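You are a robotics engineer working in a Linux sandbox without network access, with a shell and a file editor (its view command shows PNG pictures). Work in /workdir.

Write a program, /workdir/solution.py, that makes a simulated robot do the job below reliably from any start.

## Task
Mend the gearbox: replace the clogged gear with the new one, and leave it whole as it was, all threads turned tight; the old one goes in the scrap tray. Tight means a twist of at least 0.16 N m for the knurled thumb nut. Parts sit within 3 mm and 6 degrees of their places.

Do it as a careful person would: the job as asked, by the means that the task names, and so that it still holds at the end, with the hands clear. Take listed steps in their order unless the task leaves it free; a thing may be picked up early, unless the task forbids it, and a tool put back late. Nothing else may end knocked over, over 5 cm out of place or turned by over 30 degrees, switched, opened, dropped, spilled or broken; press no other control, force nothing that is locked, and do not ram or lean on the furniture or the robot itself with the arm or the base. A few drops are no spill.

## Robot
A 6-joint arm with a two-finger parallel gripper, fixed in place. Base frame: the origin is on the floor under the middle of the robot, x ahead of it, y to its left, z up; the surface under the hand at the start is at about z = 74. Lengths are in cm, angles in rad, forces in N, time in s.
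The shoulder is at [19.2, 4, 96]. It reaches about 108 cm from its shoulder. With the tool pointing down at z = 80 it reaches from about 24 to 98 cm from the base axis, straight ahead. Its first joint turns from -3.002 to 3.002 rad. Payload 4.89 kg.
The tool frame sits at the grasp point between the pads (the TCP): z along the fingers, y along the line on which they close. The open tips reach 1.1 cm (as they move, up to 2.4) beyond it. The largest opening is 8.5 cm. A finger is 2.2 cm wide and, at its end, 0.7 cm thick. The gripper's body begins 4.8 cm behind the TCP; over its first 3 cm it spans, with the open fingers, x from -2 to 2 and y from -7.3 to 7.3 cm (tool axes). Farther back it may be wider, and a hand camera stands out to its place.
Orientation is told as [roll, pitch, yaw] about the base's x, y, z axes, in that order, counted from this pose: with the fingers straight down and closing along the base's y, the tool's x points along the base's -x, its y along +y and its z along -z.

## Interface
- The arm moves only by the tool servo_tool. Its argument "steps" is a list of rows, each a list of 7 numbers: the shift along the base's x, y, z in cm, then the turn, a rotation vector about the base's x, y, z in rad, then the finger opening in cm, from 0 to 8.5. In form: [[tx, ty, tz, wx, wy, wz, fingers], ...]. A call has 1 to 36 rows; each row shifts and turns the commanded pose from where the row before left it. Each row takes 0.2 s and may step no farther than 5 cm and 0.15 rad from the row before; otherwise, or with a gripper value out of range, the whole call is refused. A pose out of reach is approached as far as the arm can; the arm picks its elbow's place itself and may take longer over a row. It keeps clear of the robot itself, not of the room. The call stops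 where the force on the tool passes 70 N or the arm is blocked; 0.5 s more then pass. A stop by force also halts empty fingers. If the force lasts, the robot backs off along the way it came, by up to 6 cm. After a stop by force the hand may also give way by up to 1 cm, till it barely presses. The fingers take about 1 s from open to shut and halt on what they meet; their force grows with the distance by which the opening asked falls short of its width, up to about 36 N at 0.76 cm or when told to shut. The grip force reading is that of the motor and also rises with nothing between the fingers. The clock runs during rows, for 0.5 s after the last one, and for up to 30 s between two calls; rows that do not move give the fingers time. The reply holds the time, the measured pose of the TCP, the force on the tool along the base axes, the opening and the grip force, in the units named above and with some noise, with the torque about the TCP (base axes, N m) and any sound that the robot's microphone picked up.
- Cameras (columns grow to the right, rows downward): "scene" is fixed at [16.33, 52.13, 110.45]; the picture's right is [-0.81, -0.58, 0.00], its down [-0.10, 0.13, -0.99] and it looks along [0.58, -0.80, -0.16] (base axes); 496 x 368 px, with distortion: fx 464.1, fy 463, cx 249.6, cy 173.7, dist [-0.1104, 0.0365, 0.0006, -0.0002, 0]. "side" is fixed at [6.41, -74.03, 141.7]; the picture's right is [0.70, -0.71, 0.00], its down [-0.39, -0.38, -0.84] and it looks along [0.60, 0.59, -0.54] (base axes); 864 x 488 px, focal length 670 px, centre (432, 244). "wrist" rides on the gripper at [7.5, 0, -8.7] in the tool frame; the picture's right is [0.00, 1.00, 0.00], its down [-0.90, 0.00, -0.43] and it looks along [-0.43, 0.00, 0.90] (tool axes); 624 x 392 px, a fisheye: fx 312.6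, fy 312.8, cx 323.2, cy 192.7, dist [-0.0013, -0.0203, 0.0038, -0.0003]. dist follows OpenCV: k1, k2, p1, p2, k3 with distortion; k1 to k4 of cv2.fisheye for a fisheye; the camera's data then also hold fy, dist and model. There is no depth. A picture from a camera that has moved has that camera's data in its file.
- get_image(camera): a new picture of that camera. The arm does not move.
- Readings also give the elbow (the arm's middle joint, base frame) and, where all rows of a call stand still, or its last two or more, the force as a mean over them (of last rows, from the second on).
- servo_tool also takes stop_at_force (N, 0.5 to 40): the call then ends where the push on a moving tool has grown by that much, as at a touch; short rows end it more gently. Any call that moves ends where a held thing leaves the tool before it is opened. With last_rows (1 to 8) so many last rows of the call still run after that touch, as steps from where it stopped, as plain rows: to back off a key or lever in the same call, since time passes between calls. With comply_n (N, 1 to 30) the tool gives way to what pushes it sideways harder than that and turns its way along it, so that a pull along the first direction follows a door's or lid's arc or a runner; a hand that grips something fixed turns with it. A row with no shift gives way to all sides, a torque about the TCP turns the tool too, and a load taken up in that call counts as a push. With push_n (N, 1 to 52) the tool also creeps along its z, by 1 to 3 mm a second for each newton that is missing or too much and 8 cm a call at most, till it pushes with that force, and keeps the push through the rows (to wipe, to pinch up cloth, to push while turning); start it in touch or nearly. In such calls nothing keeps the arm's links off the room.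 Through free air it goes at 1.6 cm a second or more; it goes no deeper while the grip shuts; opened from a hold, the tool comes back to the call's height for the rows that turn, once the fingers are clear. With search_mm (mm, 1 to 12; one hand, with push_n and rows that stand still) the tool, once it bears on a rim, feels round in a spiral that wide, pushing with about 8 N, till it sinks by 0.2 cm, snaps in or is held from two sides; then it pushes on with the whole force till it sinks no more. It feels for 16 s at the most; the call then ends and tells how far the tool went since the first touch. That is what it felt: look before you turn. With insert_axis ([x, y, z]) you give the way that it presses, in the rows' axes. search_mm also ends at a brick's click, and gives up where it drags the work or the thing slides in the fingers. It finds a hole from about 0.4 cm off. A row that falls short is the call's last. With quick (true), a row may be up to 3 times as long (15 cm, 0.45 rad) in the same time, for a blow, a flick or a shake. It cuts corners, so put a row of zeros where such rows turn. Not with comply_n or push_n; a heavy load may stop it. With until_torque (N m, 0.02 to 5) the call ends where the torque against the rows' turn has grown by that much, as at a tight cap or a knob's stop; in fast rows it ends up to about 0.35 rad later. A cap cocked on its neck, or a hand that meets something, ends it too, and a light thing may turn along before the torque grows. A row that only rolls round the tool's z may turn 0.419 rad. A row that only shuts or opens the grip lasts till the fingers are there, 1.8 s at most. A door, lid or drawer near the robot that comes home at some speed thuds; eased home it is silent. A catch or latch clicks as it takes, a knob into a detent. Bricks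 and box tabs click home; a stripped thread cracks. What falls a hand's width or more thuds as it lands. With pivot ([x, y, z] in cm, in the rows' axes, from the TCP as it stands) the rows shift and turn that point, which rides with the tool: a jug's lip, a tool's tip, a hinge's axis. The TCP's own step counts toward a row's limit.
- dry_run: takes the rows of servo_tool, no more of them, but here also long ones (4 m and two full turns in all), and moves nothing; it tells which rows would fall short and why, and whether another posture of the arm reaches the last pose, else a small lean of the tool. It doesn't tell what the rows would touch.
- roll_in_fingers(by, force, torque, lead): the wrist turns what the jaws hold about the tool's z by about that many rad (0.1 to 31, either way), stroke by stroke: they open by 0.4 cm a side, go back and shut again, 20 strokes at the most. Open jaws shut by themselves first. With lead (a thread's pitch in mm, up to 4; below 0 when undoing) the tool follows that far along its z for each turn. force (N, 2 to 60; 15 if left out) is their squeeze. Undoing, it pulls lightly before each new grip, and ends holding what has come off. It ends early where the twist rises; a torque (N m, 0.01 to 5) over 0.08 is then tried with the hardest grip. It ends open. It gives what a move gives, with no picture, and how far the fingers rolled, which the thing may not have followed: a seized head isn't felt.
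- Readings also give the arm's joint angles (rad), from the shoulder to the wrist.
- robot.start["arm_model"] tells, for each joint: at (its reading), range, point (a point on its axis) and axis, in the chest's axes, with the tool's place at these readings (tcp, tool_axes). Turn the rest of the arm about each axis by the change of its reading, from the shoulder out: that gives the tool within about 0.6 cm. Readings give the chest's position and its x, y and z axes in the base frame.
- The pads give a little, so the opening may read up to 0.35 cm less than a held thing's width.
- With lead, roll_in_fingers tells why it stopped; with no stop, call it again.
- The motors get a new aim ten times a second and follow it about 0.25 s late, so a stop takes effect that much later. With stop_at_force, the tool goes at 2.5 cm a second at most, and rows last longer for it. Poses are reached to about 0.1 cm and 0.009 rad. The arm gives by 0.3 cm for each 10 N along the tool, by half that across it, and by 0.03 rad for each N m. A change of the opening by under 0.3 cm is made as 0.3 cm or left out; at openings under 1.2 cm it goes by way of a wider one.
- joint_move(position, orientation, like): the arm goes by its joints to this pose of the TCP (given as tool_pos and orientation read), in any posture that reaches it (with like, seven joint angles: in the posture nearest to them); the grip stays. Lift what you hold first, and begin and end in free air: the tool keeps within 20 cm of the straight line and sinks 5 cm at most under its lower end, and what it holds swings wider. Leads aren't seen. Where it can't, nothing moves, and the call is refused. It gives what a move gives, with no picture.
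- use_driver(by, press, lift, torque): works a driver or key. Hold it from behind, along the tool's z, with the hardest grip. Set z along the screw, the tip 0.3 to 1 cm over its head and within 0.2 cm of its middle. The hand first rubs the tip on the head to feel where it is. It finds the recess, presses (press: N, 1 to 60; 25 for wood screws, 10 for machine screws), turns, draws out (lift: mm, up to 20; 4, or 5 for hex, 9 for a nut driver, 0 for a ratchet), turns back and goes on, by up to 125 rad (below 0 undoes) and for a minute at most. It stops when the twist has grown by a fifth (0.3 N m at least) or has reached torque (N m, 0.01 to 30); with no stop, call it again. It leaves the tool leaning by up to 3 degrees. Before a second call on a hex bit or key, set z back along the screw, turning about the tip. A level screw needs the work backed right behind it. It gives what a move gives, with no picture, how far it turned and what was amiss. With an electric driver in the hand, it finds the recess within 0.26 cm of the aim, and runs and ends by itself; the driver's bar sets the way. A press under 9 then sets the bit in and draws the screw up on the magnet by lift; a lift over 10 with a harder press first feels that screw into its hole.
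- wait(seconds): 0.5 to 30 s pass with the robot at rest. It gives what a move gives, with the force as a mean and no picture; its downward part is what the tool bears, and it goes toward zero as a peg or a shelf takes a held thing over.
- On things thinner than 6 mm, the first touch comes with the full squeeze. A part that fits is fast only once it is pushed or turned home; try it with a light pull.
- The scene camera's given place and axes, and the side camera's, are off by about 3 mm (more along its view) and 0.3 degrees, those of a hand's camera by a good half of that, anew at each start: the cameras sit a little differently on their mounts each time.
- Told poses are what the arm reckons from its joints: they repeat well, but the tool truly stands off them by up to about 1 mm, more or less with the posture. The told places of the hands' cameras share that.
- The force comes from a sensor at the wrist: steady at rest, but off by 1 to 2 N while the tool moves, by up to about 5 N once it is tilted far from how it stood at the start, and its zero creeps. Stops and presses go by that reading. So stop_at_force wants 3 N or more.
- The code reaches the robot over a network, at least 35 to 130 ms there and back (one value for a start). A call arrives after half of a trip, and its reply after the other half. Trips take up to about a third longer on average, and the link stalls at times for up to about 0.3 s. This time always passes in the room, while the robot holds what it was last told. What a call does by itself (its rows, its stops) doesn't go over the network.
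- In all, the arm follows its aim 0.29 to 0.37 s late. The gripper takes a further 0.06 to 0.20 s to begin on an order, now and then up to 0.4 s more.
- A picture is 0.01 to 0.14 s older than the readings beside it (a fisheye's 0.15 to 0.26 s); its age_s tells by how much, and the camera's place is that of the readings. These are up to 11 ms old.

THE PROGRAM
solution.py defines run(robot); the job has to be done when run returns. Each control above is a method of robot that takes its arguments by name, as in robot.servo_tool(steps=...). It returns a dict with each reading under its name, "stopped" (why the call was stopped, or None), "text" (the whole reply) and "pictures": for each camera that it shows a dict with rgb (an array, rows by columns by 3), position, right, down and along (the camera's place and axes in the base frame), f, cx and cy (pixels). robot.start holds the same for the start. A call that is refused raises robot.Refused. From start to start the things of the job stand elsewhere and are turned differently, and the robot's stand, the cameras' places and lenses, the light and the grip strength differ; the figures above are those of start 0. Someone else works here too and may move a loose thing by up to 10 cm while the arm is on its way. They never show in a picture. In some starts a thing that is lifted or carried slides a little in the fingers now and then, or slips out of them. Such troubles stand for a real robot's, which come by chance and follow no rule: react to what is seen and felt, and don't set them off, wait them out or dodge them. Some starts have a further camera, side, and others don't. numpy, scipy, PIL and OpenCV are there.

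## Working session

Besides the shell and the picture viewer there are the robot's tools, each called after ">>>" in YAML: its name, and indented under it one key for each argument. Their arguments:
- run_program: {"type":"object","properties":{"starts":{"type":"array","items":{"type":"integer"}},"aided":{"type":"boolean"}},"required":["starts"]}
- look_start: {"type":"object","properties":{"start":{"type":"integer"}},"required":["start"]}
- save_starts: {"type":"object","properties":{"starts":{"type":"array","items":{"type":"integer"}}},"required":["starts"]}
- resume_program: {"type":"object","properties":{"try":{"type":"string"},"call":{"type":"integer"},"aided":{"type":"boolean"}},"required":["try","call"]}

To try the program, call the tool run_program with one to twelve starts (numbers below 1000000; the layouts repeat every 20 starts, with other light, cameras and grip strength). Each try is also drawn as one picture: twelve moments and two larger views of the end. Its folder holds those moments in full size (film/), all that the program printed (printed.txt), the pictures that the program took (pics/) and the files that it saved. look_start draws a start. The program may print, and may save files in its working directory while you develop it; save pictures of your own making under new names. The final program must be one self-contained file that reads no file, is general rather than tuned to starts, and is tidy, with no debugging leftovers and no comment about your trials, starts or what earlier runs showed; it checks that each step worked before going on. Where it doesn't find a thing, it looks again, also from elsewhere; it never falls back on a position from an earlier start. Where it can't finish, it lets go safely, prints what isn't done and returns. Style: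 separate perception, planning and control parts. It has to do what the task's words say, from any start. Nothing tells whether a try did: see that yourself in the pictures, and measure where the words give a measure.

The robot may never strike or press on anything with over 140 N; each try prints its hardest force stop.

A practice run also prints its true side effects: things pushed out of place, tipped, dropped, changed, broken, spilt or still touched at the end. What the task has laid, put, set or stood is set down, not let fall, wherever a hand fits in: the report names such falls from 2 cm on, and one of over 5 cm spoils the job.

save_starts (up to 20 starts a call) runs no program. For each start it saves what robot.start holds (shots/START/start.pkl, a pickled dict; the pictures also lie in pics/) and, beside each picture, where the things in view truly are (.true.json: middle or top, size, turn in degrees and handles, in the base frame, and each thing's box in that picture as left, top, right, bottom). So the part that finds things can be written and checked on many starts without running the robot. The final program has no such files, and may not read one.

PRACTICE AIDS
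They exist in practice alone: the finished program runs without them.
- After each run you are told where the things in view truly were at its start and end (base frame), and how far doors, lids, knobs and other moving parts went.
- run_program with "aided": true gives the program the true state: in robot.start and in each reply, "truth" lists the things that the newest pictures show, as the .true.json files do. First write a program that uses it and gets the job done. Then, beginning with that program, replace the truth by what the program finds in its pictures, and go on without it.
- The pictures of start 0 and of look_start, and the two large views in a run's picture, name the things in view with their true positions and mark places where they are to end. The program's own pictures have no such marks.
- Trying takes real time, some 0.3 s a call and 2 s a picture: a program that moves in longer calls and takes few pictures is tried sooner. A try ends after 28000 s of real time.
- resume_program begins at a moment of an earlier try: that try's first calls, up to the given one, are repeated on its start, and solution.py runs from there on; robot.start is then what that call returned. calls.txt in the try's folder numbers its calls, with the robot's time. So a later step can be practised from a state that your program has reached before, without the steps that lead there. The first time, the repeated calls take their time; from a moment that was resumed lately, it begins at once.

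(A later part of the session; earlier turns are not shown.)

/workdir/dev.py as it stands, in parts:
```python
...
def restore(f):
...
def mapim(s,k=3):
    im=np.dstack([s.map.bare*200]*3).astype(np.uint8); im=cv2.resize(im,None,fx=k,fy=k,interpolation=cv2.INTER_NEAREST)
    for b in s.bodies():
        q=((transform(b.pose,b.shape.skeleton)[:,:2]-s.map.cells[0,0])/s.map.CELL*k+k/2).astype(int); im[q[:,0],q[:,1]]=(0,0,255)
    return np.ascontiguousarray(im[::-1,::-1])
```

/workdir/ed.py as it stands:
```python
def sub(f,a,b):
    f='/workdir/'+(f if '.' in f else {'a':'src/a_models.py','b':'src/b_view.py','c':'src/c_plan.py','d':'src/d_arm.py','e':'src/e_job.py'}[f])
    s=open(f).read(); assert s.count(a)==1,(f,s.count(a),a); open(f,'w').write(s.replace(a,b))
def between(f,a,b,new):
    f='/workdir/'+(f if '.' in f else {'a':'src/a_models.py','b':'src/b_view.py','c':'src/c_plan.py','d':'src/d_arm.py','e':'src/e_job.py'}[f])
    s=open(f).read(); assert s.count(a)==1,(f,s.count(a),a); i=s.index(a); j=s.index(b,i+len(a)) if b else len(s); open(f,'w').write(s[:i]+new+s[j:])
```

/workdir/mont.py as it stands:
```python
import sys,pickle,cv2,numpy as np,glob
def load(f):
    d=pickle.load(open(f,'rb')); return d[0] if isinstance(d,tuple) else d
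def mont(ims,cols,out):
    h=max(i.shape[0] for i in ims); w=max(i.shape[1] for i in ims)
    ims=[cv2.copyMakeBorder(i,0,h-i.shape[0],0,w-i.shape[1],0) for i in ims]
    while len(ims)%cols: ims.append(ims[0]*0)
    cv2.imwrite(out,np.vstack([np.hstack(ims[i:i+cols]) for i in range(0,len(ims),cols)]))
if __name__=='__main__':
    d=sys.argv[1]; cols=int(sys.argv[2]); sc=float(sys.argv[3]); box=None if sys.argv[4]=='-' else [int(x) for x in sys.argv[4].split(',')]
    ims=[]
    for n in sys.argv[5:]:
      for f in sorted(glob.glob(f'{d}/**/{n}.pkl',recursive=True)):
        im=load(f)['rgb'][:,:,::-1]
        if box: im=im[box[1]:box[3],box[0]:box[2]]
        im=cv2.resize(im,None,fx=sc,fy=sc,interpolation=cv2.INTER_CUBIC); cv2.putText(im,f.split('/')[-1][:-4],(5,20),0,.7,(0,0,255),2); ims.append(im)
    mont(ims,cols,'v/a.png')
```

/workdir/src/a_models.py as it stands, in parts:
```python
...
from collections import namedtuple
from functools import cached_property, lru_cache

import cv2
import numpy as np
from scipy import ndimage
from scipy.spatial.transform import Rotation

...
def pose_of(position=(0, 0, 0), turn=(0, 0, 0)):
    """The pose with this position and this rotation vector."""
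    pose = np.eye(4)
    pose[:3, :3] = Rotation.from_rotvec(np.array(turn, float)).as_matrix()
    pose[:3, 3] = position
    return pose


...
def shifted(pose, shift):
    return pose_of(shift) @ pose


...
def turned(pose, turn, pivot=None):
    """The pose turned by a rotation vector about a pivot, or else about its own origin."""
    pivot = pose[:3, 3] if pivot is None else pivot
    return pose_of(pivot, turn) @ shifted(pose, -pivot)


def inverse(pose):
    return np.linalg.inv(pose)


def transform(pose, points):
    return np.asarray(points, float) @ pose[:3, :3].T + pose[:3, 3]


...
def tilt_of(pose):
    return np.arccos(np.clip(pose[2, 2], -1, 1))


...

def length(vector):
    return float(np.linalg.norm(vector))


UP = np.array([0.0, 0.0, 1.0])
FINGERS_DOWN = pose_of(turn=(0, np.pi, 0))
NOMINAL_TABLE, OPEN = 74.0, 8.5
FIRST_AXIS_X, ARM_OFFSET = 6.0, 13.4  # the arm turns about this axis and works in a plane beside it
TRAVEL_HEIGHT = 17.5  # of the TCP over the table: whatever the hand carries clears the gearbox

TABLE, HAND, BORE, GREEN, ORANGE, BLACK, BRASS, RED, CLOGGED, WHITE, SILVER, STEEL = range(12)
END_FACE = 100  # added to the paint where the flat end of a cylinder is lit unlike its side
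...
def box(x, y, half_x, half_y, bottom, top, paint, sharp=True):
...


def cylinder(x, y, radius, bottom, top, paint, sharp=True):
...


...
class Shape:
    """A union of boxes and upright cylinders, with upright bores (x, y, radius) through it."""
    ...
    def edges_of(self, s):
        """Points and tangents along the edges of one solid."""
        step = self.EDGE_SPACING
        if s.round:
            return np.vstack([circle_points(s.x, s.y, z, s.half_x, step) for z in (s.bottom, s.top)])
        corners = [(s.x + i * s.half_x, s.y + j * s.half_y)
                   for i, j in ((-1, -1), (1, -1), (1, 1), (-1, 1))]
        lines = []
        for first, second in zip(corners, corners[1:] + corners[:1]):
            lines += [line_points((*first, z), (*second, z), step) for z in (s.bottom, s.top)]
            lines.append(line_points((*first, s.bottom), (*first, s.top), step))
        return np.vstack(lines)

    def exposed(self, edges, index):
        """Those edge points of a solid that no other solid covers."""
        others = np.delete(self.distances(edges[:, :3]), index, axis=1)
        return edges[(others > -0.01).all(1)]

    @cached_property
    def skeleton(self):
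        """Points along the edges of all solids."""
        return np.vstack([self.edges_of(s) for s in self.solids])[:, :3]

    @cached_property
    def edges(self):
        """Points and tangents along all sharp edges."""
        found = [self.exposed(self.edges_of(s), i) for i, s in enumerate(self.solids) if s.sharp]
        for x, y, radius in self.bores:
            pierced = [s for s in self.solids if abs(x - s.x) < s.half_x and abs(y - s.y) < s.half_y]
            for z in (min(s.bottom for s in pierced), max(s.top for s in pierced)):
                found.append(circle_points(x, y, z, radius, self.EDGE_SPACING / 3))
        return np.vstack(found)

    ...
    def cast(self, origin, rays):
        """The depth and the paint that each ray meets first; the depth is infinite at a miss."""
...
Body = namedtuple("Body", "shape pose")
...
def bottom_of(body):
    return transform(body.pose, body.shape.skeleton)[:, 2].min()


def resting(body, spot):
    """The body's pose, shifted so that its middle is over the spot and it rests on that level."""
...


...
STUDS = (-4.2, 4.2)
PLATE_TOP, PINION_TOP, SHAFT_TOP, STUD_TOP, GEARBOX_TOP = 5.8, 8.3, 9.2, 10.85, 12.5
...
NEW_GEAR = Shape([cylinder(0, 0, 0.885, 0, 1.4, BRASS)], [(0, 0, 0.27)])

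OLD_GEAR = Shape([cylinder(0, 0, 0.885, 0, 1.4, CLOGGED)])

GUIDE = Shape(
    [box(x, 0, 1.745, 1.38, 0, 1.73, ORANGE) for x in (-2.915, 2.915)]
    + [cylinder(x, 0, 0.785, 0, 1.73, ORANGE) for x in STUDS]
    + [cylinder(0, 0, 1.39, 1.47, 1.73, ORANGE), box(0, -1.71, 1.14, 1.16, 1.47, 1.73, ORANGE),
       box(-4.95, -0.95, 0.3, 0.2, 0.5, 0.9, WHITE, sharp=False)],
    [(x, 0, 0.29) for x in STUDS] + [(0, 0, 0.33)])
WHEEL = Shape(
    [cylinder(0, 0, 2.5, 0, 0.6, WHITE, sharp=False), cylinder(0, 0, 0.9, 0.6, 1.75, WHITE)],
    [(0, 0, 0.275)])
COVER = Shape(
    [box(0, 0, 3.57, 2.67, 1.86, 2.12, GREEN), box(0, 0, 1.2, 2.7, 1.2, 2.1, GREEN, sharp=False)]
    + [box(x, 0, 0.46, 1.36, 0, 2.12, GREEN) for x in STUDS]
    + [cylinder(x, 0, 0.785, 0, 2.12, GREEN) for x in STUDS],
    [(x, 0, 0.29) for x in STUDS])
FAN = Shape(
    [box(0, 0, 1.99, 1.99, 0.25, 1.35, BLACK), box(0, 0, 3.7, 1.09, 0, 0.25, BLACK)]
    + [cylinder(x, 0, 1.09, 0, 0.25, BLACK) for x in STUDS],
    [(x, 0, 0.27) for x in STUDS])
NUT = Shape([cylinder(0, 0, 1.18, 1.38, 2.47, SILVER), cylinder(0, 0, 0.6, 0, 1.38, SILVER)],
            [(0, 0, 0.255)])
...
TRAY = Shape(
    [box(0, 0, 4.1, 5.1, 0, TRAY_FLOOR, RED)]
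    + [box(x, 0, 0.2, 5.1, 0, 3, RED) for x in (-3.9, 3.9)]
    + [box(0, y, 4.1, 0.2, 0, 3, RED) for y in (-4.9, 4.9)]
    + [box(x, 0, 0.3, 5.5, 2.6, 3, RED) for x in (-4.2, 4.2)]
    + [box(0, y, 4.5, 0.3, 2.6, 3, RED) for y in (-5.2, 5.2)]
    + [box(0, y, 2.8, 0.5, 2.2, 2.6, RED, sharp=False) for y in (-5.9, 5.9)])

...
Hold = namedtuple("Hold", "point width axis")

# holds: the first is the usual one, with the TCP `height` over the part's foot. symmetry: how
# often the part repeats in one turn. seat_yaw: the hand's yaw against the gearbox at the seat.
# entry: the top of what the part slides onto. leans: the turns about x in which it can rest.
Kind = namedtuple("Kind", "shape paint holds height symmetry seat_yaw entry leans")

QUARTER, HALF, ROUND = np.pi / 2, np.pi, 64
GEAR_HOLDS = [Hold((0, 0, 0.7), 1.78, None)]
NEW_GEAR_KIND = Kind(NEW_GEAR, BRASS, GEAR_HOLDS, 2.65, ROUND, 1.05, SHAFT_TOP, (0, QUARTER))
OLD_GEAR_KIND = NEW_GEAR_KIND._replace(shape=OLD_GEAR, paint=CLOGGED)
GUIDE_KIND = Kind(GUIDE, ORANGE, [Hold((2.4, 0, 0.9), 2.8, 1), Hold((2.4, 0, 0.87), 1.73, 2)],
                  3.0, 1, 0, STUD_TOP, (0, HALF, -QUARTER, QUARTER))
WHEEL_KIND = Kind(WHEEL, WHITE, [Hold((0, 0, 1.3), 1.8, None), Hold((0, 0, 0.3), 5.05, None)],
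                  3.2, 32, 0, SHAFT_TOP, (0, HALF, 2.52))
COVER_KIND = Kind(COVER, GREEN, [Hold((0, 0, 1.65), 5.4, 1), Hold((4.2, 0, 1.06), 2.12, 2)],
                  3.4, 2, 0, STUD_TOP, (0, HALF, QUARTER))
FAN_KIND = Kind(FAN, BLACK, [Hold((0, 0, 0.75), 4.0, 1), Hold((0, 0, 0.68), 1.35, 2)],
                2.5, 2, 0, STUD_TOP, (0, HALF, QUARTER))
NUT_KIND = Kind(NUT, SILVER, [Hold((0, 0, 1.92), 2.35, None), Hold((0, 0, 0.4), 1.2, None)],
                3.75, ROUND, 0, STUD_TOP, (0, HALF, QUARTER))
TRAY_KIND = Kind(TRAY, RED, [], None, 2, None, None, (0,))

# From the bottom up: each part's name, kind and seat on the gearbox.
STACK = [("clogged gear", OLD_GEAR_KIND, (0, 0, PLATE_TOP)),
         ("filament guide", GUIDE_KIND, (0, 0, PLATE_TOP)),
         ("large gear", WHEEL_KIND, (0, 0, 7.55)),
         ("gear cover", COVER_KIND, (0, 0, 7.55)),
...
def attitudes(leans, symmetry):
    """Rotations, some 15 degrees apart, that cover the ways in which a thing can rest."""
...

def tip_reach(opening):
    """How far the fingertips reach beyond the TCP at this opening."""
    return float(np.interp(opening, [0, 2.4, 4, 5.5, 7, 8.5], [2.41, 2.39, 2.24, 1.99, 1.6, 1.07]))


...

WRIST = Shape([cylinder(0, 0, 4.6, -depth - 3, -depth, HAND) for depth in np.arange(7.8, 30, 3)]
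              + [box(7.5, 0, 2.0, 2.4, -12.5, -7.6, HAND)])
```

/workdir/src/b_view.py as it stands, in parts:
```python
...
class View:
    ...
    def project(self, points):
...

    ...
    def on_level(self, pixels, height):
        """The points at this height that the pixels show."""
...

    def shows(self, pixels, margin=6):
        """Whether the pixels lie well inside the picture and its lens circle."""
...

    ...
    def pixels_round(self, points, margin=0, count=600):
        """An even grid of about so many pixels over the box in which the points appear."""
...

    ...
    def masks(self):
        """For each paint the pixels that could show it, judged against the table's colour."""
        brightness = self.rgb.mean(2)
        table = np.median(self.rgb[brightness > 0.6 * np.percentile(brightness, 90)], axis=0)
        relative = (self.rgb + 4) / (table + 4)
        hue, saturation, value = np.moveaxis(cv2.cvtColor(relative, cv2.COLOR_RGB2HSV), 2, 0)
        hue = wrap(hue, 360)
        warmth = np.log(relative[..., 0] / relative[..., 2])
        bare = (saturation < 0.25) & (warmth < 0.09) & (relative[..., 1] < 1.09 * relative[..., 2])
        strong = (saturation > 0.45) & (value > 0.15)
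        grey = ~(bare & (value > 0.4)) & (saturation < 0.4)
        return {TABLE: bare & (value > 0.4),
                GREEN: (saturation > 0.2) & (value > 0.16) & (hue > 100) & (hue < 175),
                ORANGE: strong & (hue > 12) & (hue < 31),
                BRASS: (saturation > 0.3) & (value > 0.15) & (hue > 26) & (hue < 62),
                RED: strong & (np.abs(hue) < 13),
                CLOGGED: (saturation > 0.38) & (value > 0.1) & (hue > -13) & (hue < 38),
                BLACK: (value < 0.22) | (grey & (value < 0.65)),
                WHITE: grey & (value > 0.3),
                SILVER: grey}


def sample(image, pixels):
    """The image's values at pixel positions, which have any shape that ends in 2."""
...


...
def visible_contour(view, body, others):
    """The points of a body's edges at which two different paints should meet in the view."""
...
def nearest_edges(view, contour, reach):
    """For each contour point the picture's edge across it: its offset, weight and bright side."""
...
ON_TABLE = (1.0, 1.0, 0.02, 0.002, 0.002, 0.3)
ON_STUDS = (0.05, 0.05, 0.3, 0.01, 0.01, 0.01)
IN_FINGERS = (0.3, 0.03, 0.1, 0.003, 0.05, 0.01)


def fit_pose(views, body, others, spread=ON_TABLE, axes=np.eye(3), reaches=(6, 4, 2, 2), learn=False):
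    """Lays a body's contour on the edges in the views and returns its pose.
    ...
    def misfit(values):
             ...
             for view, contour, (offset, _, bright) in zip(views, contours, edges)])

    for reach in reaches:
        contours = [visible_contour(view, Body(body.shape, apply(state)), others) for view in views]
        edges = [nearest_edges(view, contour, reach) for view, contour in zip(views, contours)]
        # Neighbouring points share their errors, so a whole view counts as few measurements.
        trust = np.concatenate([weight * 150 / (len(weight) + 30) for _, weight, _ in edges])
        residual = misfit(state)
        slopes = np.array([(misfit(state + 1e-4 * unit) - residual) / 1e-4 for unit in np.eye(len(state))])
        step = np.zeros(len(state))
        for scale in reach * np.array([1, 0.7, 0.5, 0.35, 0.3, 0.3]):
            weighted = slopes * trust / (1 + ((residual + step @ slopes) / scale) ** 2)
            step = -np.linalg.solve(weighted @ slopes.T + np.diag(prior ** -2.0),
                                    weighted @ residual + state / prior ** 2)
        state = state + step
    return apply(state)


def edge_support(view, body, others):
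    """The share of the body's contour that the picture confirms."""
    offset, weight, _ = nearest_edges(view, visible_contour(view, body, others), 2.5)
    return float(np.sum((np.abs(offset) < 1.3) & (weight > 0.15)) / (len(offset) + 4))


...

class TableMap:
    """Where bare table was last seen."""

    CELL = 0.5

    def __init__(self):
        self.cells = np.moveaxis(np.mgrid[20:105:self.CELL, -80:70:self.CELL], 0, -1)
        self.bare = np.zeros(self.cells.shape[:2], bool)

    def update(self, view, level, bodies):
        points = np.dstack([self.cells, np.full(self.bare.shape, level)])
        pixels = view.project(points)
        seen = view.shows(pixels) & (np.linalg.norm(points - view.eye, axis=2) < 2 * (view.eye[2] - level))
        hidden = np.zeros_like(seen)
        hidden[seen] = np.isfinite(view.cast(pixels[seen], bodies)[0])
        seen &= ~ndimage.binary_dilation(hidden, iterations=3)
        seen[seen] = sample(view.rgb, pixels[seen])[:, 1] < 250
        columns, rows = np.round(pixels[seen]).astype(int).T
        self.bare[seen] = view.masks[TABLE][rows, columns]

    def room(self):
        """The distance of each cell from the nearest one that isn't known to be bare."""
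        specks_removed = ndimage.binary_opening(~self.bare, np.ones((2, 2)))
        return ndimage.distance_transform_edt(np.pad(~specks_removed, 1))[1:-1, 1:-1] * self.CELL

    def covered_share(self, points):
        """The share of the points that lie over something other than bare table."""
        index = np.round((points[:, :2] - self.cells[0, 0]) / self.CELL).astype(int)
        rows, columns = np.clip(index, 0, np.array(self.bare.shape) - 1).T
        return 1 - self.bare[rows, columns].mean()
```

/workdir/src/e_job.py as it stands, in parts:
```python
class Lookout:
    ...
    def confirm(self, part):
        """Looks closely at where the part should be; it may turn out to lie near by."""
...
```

View /workdir/v/a.png

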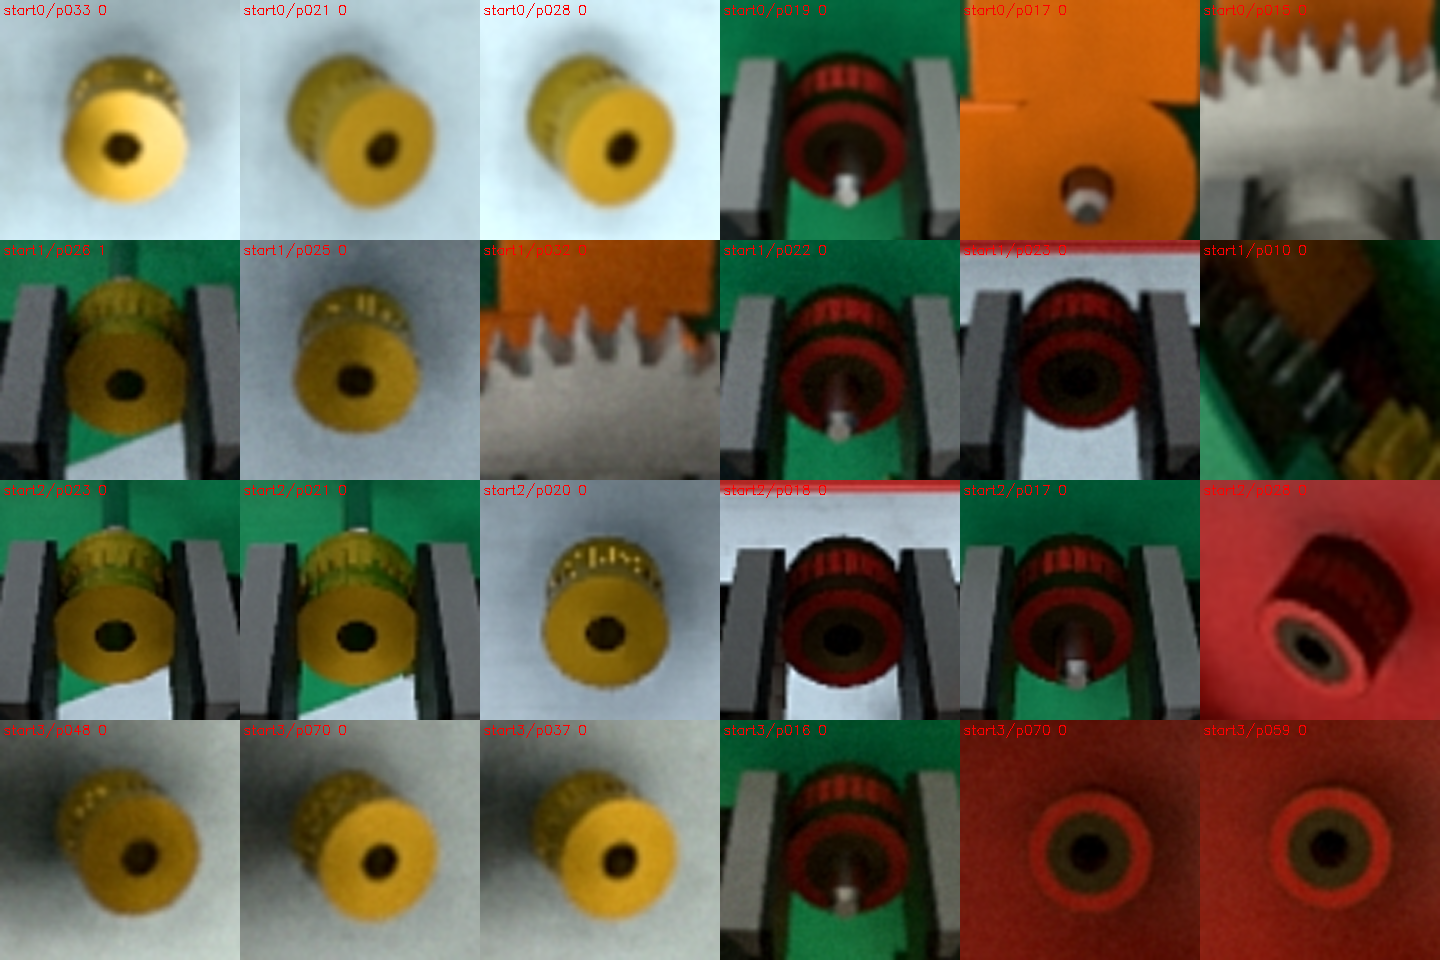

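```bash
cd /workdir && for s in 1 2; do grep -E "confirm|on_seat|in_fingers|==" runs/019_start$s/printed.txt | sed -E 's/ w \[[^]]*\]//; s/ \[\(.*//' | cut -c1-100 | awk '/==/{printf "\n%s: ", substr($0,index($0,"==")+7); next} {printf "%s/%s/%s ", substr($2,1,4),$(NF-2),$NF}'; done; echo; cat > t6.py <<'E'
from dev import *
ims=[]
for r in ['019_start0','019_start1','019_start2','019_start3']:
    ever=None
    for i,f in enumerate(sorted(glob.glob(f'runs/{r}/p0*.pkl'))):
        s,v,st=restore(f)
        ever=s.map.bare.copy() if ever is None else ever|s.map.bare
        if i==5: early=ever.copy()
    s.map.bare=ever; im=mapim(s,2); e=cv2.resize(early.astype(np.uint8),None,fx=2,fy=2,interpolation=cv2.INTER_NEAREST)[::-1,::-1]; im[(e==0)&(im[...,0]==200)]=(200,120,120); ims.append(im)
mont(ims,2,'v/a.png')
E
python3 t6.py
```

```text
find the things: 
take off the second thumb nut: conf/0.80/0.76 
take off the first thumb nut: conf/0.82/0.76 
take off the fan bracket: on_s/0.00/0.00 on_s/0.85/0.88 conf/0.93/0.94 
take off the gear cover: on_s/0.90/0.64 on_s/0.00/0.00 conf/0.98/0.99 
take off the large gear: on_s/c/[] on_s/0.95/0.97 
take off the large gear: on_s/c/[] on_s/0.94/0.97 
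take off the large gear: on_s/c/[] on_s/0.94/0.97 
take off the large gear: on_s/c/[] on_s/0.94/0.97 
take off the large gear: on_s/c/[] on_s/0.94/0.96 
take off the large gear: on_s/c/[] on_s/0.95/0.94 conf/0.89/0.95 
take off the filament guide: on_s/c/[] conf/0.97/0.99 
scrap the clogged gear: conf/0.82/0.97 conf/0.89/0.99 
fit the new gear: conf/0.95/0.96 in_f/0.81/0.91 on_s/0.85/0.77 
fit the filament guide: conf/0.97/0.98 in_f/0.96/0.98 on_s/0.97/0.97 
fit the large gear: conf/0.91/0.95 in_f/0.81/0.76 on_s/0.85/0.94 
fit the gear cover: conf/0.98/0.99 in_f/0.96/0.99 on_s/0.95/0.98 
fit the fan bracket: conf/0.94/0.94 in_f/0.85/0.97 on_s/0.91/0.93 
fit the first thumb nut: conf/0.86/0.76 in_f/0.90/0.90 on_s/0.95/0.02 
fit the second thumb nut: conf/0.79/0.76 in_f/0.87/0.76 on_s/0.91/0.12 
find the things: 
take off the second thumb nut: conf/0.90/0.78 
take off the first thumb nut: conf/0.87/0.76 
take off the fan bracket: on_s/0.00/0.00 on_s/0.92/0.89 conf/0.94/0.95 
take off the gear cover: on_s/0.90/0.81 on_s/0.00/0.00 conf/0.97/0.99 
take off the large gear: on_s/c/[] on_s/0.96/0.95 
take off the large gear: on_s/c/[] on_s/0.93/0.91 conf/0.89/0.93 
take off the filament guide: on_s/c/[] conf/0.98/0.99 
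scrap the clogged gear: conf/0.86/0.95 conf/0.88/0.96 
fit the new gear: conf/0.96/0.92 in_f/0.91/0.81 
fit the new gear: conf/0.96/0.99 in_f/0.91/0.88 on_s/0.94/0.75 
fit the filament guide: conf/0.98/0.98 in_f/0.96/0.98 on_s/0.98/0.99 
fit the large gear: conf/0.86/0.94 in_f/0.79/0.73 on_s/0.85/0.92 
fit the gear cover: conf/0.98/0.99 in_f/0.97/0.99 on_s/0.96/0.99 
fit the fan bracket: conf/0.94/0.95 in_f/0.81/0.96 on_s/0.96/0.95 
fit the first thumb nut: conf/0.84/0.76 in_f/0.90/0.87 on_s/0.93/0.06 
fit the second thumb nut: conf/0.88/0.76 in_f/0.92/0.73 on_s/0.93/0.66 
```

View /workdir/v/a.png

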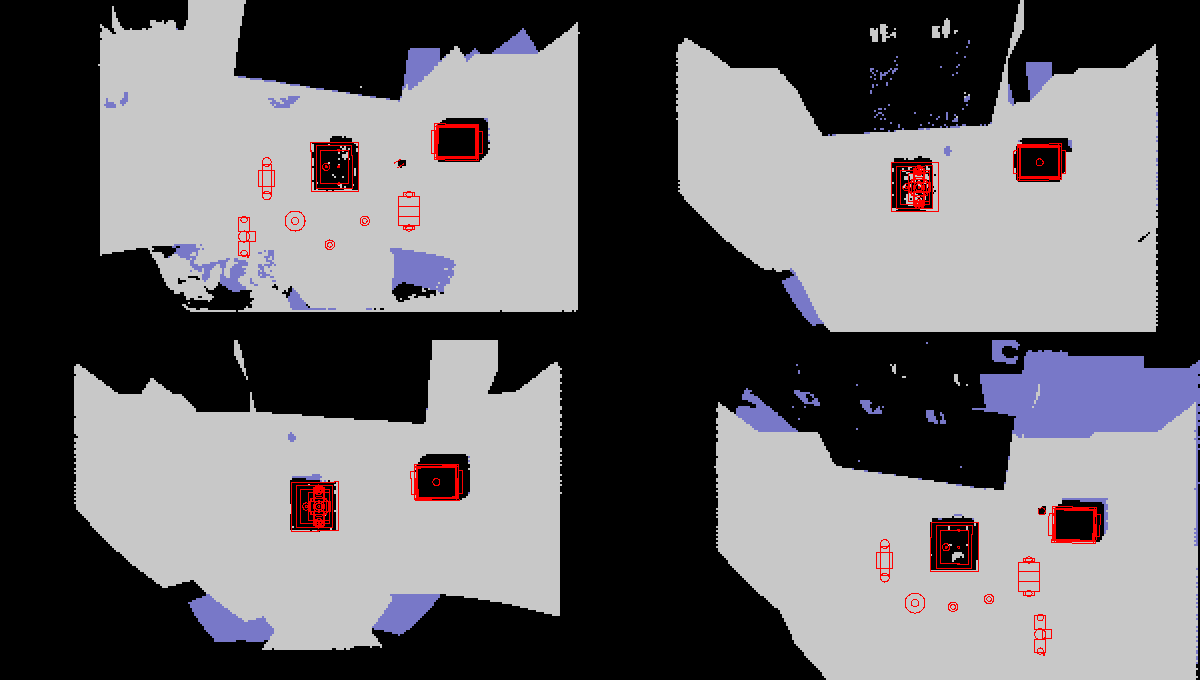

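```bash
cd /workdir && cp -r src /tmp/src_019 && cat > /tmp/e1.py <<'E'
import sys; sys.path.insert(0,'/workdir')
from ed import *
sub('a','''from functools import cached_property, lru_cache
''','''from functools import cached_property, lru_cache
from itertools import product
''')
sub('a','''def length(vector):
    return float(np.linalg.norm(vector))
''','''def length(vector):
    return float(np.linalg.norm(vector))


def unit(vector):
    return np.asarray(vector) / length(vector)
''')
sub('a','''NOMINAL_TABLE, OPEN = 74.0, 8.5
FIRST_AXIS_X, ARM_OFFSET = 6.0, 13.4  # the arm turns about this axis and works in a plane beside it
''','''QUARTER, HALF = np.pi / 2, np.pi
NOMINAL_TABLE, OPEN = 74.0, 8.5
''')
sub('a','OLD_GEAR = Shape([cylinder(0, 0, 0.885, 0, 1.4, CLOGGED)])','OLD_GEAR = Shape([cylinder(0, 0, 0.885, 0, 1.4, CLOGGED)], [(0, 0, 0.27)])')
sub('a','box(0, y, 2.8, 0.5, 2.2, 2.6, RED, sharp=False)','box(0, y, 4.1, 0.5, 2.2, 2.6, RED, sharp=False)')
sub('a','''    @cached_property
    def edges(self):''','''    @cached_property
    def hull(self):
        """The outermost points, which are enough to tell how low the shape reaches in any pose."""
        return self.skeleton[ConvexHull(self.skeleton).vertices]

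    @cached_property
    def edges(self):''')
sub('a','from scipy.spatial.transform','from scipy.spatial import ConvexHull\nfrom scipy.spatial.transform')
sub('a','''        lines = []
        for first, second''','''        lines = [(*corner, z, 0, 0, 1) for corner in corners for z in (s.bottom, s.top)]
        for first, second''')
sub('a','return transform(body.pose, body.shape.skeleton)[:, 2].min()','return transform(body.pose, body.shape.hull)[:, 2].min()')
between('a','# holds: the first is the usual one','# From the bottom up','''# holds: the first is the usual one, with the TCP `height` over the part's foot. symmetry: how
# often the part repeats in one turn. seat_yaw: the hand's yaw against the gearbox at the seat.
# entry: the top of what the part slides onto. leans: the turns about x in which it can rest.
# landings: the tilts at which it may be let go on its way to standing upright.
Kind = namedtuple("Kind", "shape paint holds height symmetry seat_yaw entry leans landings")

ROUND, TIPPING_FLAT = 64, (0, 0.5, 0.8, 1.05)
NEW_GEAR_KIND = Kind(NEW_GEAR, BRASS, [Hold((0, 0, 0.7), 1.78, None), Hold((0, 0, 0.7), 1.4, 2)],
                     2.65, ROUND, 1.05, SHAFT_TOP, (0, QUARTER), (0, 0.4))
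OLD_GEAR_KIND = NEW_GEAR_KIND._replace(shape=OLD_GEAR, paint=CLOGGED)
GUIDE_KIND = Kind(GUIDE, ORANGE, [Hold((x, 0, 0.87), width, axis)
                                  for width, axis in ((2.8, 1), (1.73, 2)) for x in (2.4, -2.4)],
                  3.0, 1, 0, STUD_TOP, (0, HALF, -QUARTER, QUARTER), TIPPING_FLAT)
WHEEL_KIND = Kind(WHEEL, WHITE, [Hold((0, 0, 1.3), 1.8, None), Hold((0, 0, 0.3), 5.05, None)],
                  3.2, 32, 0, SHAFT_TOP, (0, HALF, 2.52), TIPPING_FLAT)
COVER_KIND = Kind(COVER, GREEN, [Hold((0, 0, 1.65), 5.4, 1)]
                  + [Hold((x, 0, 1.06), width, axis) for width, axis in ((2.72, 1), (2.12, 2)) for x in STUDS],
                  3.4, 2, 0, STUD_TOP, (0, HALF, QUARTER), TIPPING_FLAT)
FAN_KIND = Kind(FAN, BLACK, [Hold((0, 0, 0.75), 4.0, 1), Hold((0, 0, 0.68), 1.35, 2)],
                2.5, 2, 0, STUD_TOP, (0, HALF, QUARTER), TIPPING_FLAT)
NUT_KIND = Kind(NUT, SILVER, [Hold((0, 0, 1.92), 2.35, None), Hold((0, 0, 0.55), 1.2, None)],
                3.75, ROUND, 0, STUD_TOP, (0, HALF, QUARTER), (0, QUARTER))
TRAY_KIND = Kind(TRAY, RED, [], None, 2, None, None, (0,), ())

''')
sub('a','''def tip_reach(opening):''','''def any_attitudes(symmetry):
    """Rotations that are spread over all that there are."""
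    turns = Rotation.random(max(900 // symmetry, 80), random_state=0).as_rotvec()
    return [pose_of(turn=turn) for turn in turns]


def tip_reach(opening):''')
between('a','WRIST = Shape(',None,'''WRIST = Shape([cylinder(0, 0, 4.6, -depth - 3, -depth, HAND) for depth in np.arange(7.8, 30, 3)]
              + [box(7.5, 0, 2.0, 2.4, -12.5, -7.6, HAND), box(-5, 0, 1.2, 2.2, -14, -9, HAND)])
JOINT = Shape([cylinder(0, 0, 6, -6, 6, HAND)])
FIRST_AXIS_X, ARM_OFFSET = 6.0, 13.4  # the arm turns about this axis and works in a plane beside it
WRIST_DEPTH, WRIST_LINK = 24.2, 10.0  # from the TCP to the last joint, and from there to the one before
''')

# ---------------- perception
sub('b','''    @cached_property
    def masks(self):''','''    def explained(self, bodies):
        """The pixels whose colour is accounted for by the hand or a known body at or next to them."""
        height, width = self.rgb.shape[:2]
        grid = np.moveaxis(np.mgrid[1:height:3, 1:width:3], 0, -1)[..., ::-1]
        shown = self.cast(grid.reshape(-1, 2), bodies)[1].reshape(grid.shape[:2]) % END_FACE
        found = np.zeros((height, width), bool)
        for paint in np.unique(shown[shown != TABLE]):
            region = cv2.dilate((shown == paint).astype(np.uint8), np.ones((3, 3)))
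            found |= (cv2.resize(region, (width, height)) > 0) & self.masks.get(paint, True)
        return found

    @cached_property
    def masks(self):''')
sub('b','''                CLOGGED: (saturation > 0.38) & (value > 0.1) & (hue > -13) & (hue < 38),''',
'''                CLOGGED: (saturation > 0.3) & (hue > -13) & (hue < 65) & ((hue < 13) | (value < 0.36)),''')
sub('b','''IN_FINGERS = (0.3, 0.03, 0.1, 0.003, 0.05, 0.01)
''','''IN_FINGERS = (0.3, 0.03, 0.3, 0.003, 0.05, 0.01)
ANYHOW = (0.5, 0.5, 0.5, 0.15, 0.15, 0.15)
''')
sub('b','''(misfit(state + 1e-4 * unit) - residual) / 1e-4 for unit in np.eye(len(state))])''','''misfit(state + nudge) - residual for nudge in 1e-4 * np.eye(len(state))]) / 1e-4''')
between('b','def edge_support(','class TableMap','''def edge_support(views, body, others):
    """The share of the body's contour that the pictures confirm."""
    offset, weight, _ = np.hstack([nearest_edges(view, visible_contour(view, body, others), 2.5)
                                   for view in views])
    return float(np.sum((np.abs(offset) < 1.3) & (weight > 0.15)) / (len(offset) + 4))


def colour_support(views, body, others):
    """The share of the body's coloured area that has its colour in the pictures."""
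    agreeing = []
    for view in views:
        pixels = view.pixels_round(transform(body.pose, body.shape.hull))
        _, paint, owner = view.cast(pixels, [body, *others])
        agreeing += [view.masks[colour][y, x]
                     for (x, y), colour in zip(pixels[owner == 0], paint[owner == 0] % END_FACE)
                     if colour in view.masks]
    return float(np.sum(agreeing) / (len(agreeing) + 4))


Sighting = namedtuple("Sighting", "pose edges colour")


def sighting(views, body, others, **options):
    """The body's pose as fitted to the views, with the evidence for it."""
    body = Body(body.shape, fit_pose(views, body, others, **options))
    return Sighting(body.pose, edge_support(views, body, others), colour_support(views, body, others))


def convincing(seen):
    return seen is not None and seen.edges > 0.55 and seen.colour > 0.3


def merit(seen):
    return seen.edges + 0.3 * seen.colour


def polished(views, shape, seen, others, spread=ON_TABLE):
    """Fits a sighting anew from a few pixels off to each side for as long as that improves it."""
    step = 6 * length(seen.pose[:3, 3] - views[0].eye) / views[0].focal[0]
    while 0.3 < seen.edges < 0.85:
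        rival = max((sighting(views, Body(shape, shifted(seen.pose, (x, y, 0))), others, spread=spread)
                     for x, y in ((step, 0), (-step, 0), (0, step), (0, -step))), key=merit)
        if merit(rival) < merit(seen) + 0.03:
            break
        seen = rival
    return seen


def suspects(view, shape, paint, others, level):
    """The points at which the view shows an unexplained patch of the paint that suits the shape."""
    mask = view.masks[paint] & ~view.explained(others)
    mask[mask] = view.shows(np.argwhere(mask)[:, ::-1])
    mask = cv2.morphologyEx(mask.astype(np.uint8), cv2.MORPH_OPEN, np.ones((3, 3)))
    size = length(shape.size)
    gap = int(0.25 * size * view.focal[0] / (view.eye[2] - level))
    labels = ndimage.label(ndimage.maximum_filter(mask, gap | 1))[0] * mask
    found = []
    for label, window in enumerate(ndimage.find_objects(labels), 1):
        pixels = np.argwhere(labels[window] == label)[:, ::-1] + (window[1].start, window[0].start)
        extent = length(np.ptp(view.on_level(pixels, level + shape.centre[2]), axis=0))
        if 0.3 * size < extent < 2.2 * size and len(pixels) > 12:
            depth, behind, _ = view.cast(pixels[::3], others)
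            heights = view.eye[2] + depth * view.rays(pixels[::3])[:, 2]
            support = np.median(np.where(np.isin(behind, (TABLE, HAND)), level, heights))
            found.append(view.on_level(pixels.mean(0), support + shape.centre[2]))
    return found


class Silhouettes:
    """What the views show of a paint round a point, to be compared with a shape in any pose."""

    def __init__(self, views, shape, paint, others, point):
        self.shape, self.paint, self.point, self.patches = shape, paint, point, []
        self.radius = 0.62 * length(shape.size)
        corners = point + (self.radius + 1) * np.array(list(product((-1, 1), (-1, 1), (-0.3, 0.3))))
        for view in views:
            pixels = view.pixels_round(corners, count=2500)
            at = pixels[:, 1], pixels[:, 0]
            self.patches.append((view.eye, view.rays(pixels), view.cast(pixels, others)[0],
                                 view.masks[paint][at], view.explained(others)[at]))

    def compare(self, pose):
        """How well the shape's area of the paint matches, and the shift that would centre it."""
        middle, local = transform(pose, self.shape.centre), inverse(pose)
        stiffness = np.diag((0.02, 0.02, 0.02 if len(self.patches) > 1 else 1e3))
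        pull, shared, total = np.zeros(3), 0, 1
        for eye, rays, hidden_from, coloured, explained in self.patches:
            distance = length(middle - eye)
            near = distance ** 2 - (rays @ (middle - eye)) ** 2 < self.radius ** 2
            rays = rays[near]
            depth, paint = self.shape.cast(transform(local, eye), rays @ pose[:3, :3])
            covered = depth < hidden_from[near]
            expected = covered & (paint % END_FACE == self.paint)
            actual = coloured[near] & (covered | ~explained[near]) & ~(covered & ~expected)
            shared, total = shared + np.sum(expected & actual), total + np.sum(expected | actual)
            if expected.any() and actual.any():
                sight = unit(rays[expected].mean(0))
                across = np.eye(3) - np.outer(sight, sight)
                stiffness += across
                pull += distance * across @ rays[actual].mean(0)
        return shared / total, np.linalg.solve(stiffness, pull)

    def centred(self, pose, steps=2):
        """The match of the shape in this attitude, once it is centred, and its pose then."""
        for _ in range(steps):
            pose = shifted(pose, self.compare(pose)[1])
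        return self.compare(pose)[0], pose

    def swung(self, match):
        """The best match that small turns lead to from this one."""
        for angle in (0.25, 0.25, 0.12, 0.12, 0.06):
            for turn in angle * np.vstack([np.eye(3), -np.eye(3)]):
                pose = turned(match[1], turn, transform(match[1], self.shape.centre))
                match = max(match, self.centred(pose, 1), key=score_of)
        return match


def score_of(match):
    return match[0]


def best_of(matches, count):
    return [match for match in sorted(matches, key=score_of)[-count:] if score_of(match) > 0.2]


def seen_on_table(view, shape, paint, attitudes, level, others, point):
    """The best sighting of a shape that rests on the table near the point, or None."""
    outlines = Silhouettes([view], shape, paint, others, point)
    matches = [outlines.centred(resting(Body(shape, attitude), (*point[:2], level))) for attitude in attitudes]
    seen = [sighting([view], Body(shape, pose), others) for _, pose in best_of(matches, 6)]
    seen = [polished([view], shape, candidate, others) for candidate in sorted(seen, key=merit)[-2:]]
    return max(filter(convincing, seen), key=merit, default=None)


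def settled(kind, pose, level):
    """The pose in which the part rests on the level, if it is close to this one; or else None."""
    shape, axis = kind.shape, pose[:3, 2]
    if kind.leans == NEW_GEAR_KIND.leans and axis[2] < 0:
        return settled(kind, turned(pose, HALF * pose[:3, 0], transform(pose, shape.centre)), level)
    lean = min(np.abs(kind.leans), key=lambda lean: abs(lean - tilt_of(pose)))
    rest = turned(pose, (lean - tilt_of(pose)) * unit(np.cross(UP, axis) + 1e-9))
    rest = resting(Body(shape, rest), (*transform(pose, shape.centre)[:2], level))
    close = abs(lean - tilt_of(pose)) < 0.25 and abs(bottom_of(Body(shape, pose)) - level) < 0.5
    return rest if close else None


def seen_anyhow(views, kind, level, others, point):
    """The best sighting of a part that lies near the point in any way and on anything, or None."""
    shape, outlines = kind.shape, Silhouettes(views, kind.shape, kind.paint, others, point)

    def worth(seen):
        return seen.edges + outlines.compare(seen.pose)[0]

    def matched(attitude):
        return outlines.centred(shifted(attitude, point - transform(attitude, shape.centre)))

    matches = [matched(attitude) for attitude in attitudes(kind.leans, kind.symmetry)]
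    if kind.holds:
        matches += [matched(attitude) for attitude in any_attitudes(kind.symmetry)]
    seen = []
    for quarters in range(3):
        alike = [match for match in matches if round(tilt_of(match[1]) / QUARTER) == quarters]
        seen += [sighting(views, Body(shape, outlines.swung(match)[1]), others, spread=ANYHOW)
                 for match in best_of(alike, 4)]
    seen = [polished(views, shape, candidate, others, ANYHOW) for candidate in sorted(seen, key=worth)[-3:]]
    rests = [settled(kind, candidate.pose, level) for candidate in seen]
    rests = [sighting(views, Body(shape, pose), others) for pose in rests if pose is not None]
    ranked = [(worth(candidate) + bonus, candidate)
              for group, bonus in ((seen, 0), (rests, 0.1)) for candidate in filter(convincing, group)]
    return max(ranked, key=score_of, default=(0, None))[1]


''')
between('b','class TableMap',None,'''class TableMap:
    """Where bare table was last seen, and where it was ever seen."""

    CELL, STEEPEST, TALLEST = 0.5, 1.8, 28

    def __init__(self):
        self.cells = np.moveaxis(np.mgrid[10:110:self.CELL, -85:70:self.CELL], 0, -1)
        self.bare = np.zeros(self.cells.shape[:2], bool)
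        self.ever_bare = self.bare.copy()
        self.skyline = np.full(self.bare.shape, self.TALLEST)

    def update(self, view, level, bodies):
        points = np.dstack([self.cells, np.full(self.bare.shape, level)])
        pixels = view.project(points)
        seen = view.shows(pixels) & (np.linalg.norm(points - view.eye, axis=2) < 2 * (view.eye[2] - level))
        hidden = np.zeros_like(seen)
        hidden[seen] = np.isfinite(view.cast(pixels[seen], bodies)[0])
        seen &= ~ndimage.binary_dilation(hidden, iterations=3)
        seen[seen] = sample(view.rgb, pixels[seen])[:, 1] < 250
        columns, rows = np.round(pixels[seen]).astype(int).T
        self.bare[seen] = view.masks[TABLE][rows, columns]
        self.ever_bare |= self.bare
        self.skyline = self.bound_heights()

    def bound_heights(self):
        """How high things may stand: nothing on the open table, and ever more the farther from it."""
        labels, _ = ndimage.label(ndimage.binary_opening(self.ever_bare, np.ones((3, 3))))
        table = labels == np.bincount(labels.ravel(), minlength=2)[1:].argmax() + 1
        holes, _ = ndimage.label(~table)
        table |= (np.bincount(holes.ravel()) * self.CELL ** 2 < 400)[holes]
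        return np.minimum(ndimage.distance_transform_edt(~table) * self.CELL * self.STEEPEST, self.TALLEST)

    def room(self):
        """The distance of each cell from the nearest one that isn't known to be bare."""
        specks_removed = ndimage.binary_opening(~self.bare, np.ones((2, 2)))
        return ndimage.distance_transform_edt(np.pad(~specks_removed, 1))[1:-1, 1:-1] * self.CELL

    def under(self, points):
        """The indices of the cells under the points."""
        index = np.round((np.asarray(points)[..., :2] - self.cells[0, 0]) / self.CELL).astype(int)
        return tuple(np.clip(index, 0, np.array(self.bare.shape) - 1).T)

    def covered_share(self, points):
        """The share of the points that lie over something other than bare table."""
        return 1 - self.bare[self.under(points)].mean()
''')
E
python3 /tmp/e1.py && cat t1.py
```

```text
from dev import *
import json
GB=joined([Body(FRAME,np.eye(4))]+[Body(k.shape,pose_of(p)) for n,k,p in STACK])
for i in range(20):
    v=PV(pickle.load(open(f'shots/{i}/start.pkl','rb'))['pictures']['wrist']); T={}
    for f in glob.glob(f'/workdir/shots/{i}/pics/*.true.json'):
        for t in json.load(open(f))['things']: T[t['name']]=np.array(t.get('centre',t.get('top')) or [0,0,0])[:2]
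    t0=time.time(); near=np.array([60,-15.])
    g=search(v,GB,GREEN,attitudes([0],1),74,[],near,100); t1=time.time(); o=[Body(GB,g.pose)] if g else []
    tr=search(v,TRAY,RED,attitudes([0],2),74,o,near,100); t2=time.time(); o+=[Body(TRAY,tr.pose)] if tr else []
    n=search(v,NEW_GEAR,BRASS,attitudes([0,QUARTER],ROUND),74,o,near,40); t3=time.time()
    f=lambda s,t:'   none' if s is None else f'{(s.pose[:2,3]-t).round(1)} y{yaw_of(s.pose):.2f} t{tilt_of(s.pose):.1f} e{s.edges:.2f} c{s.colour:.2f}'
    print(i,f(g,T['gear cover']),'|',f(tr,T['gear cover']+(6,-30)),'|',f(n,T['new gear']),np.round([t1-t0,t2-t1,t3-t2],1))
```

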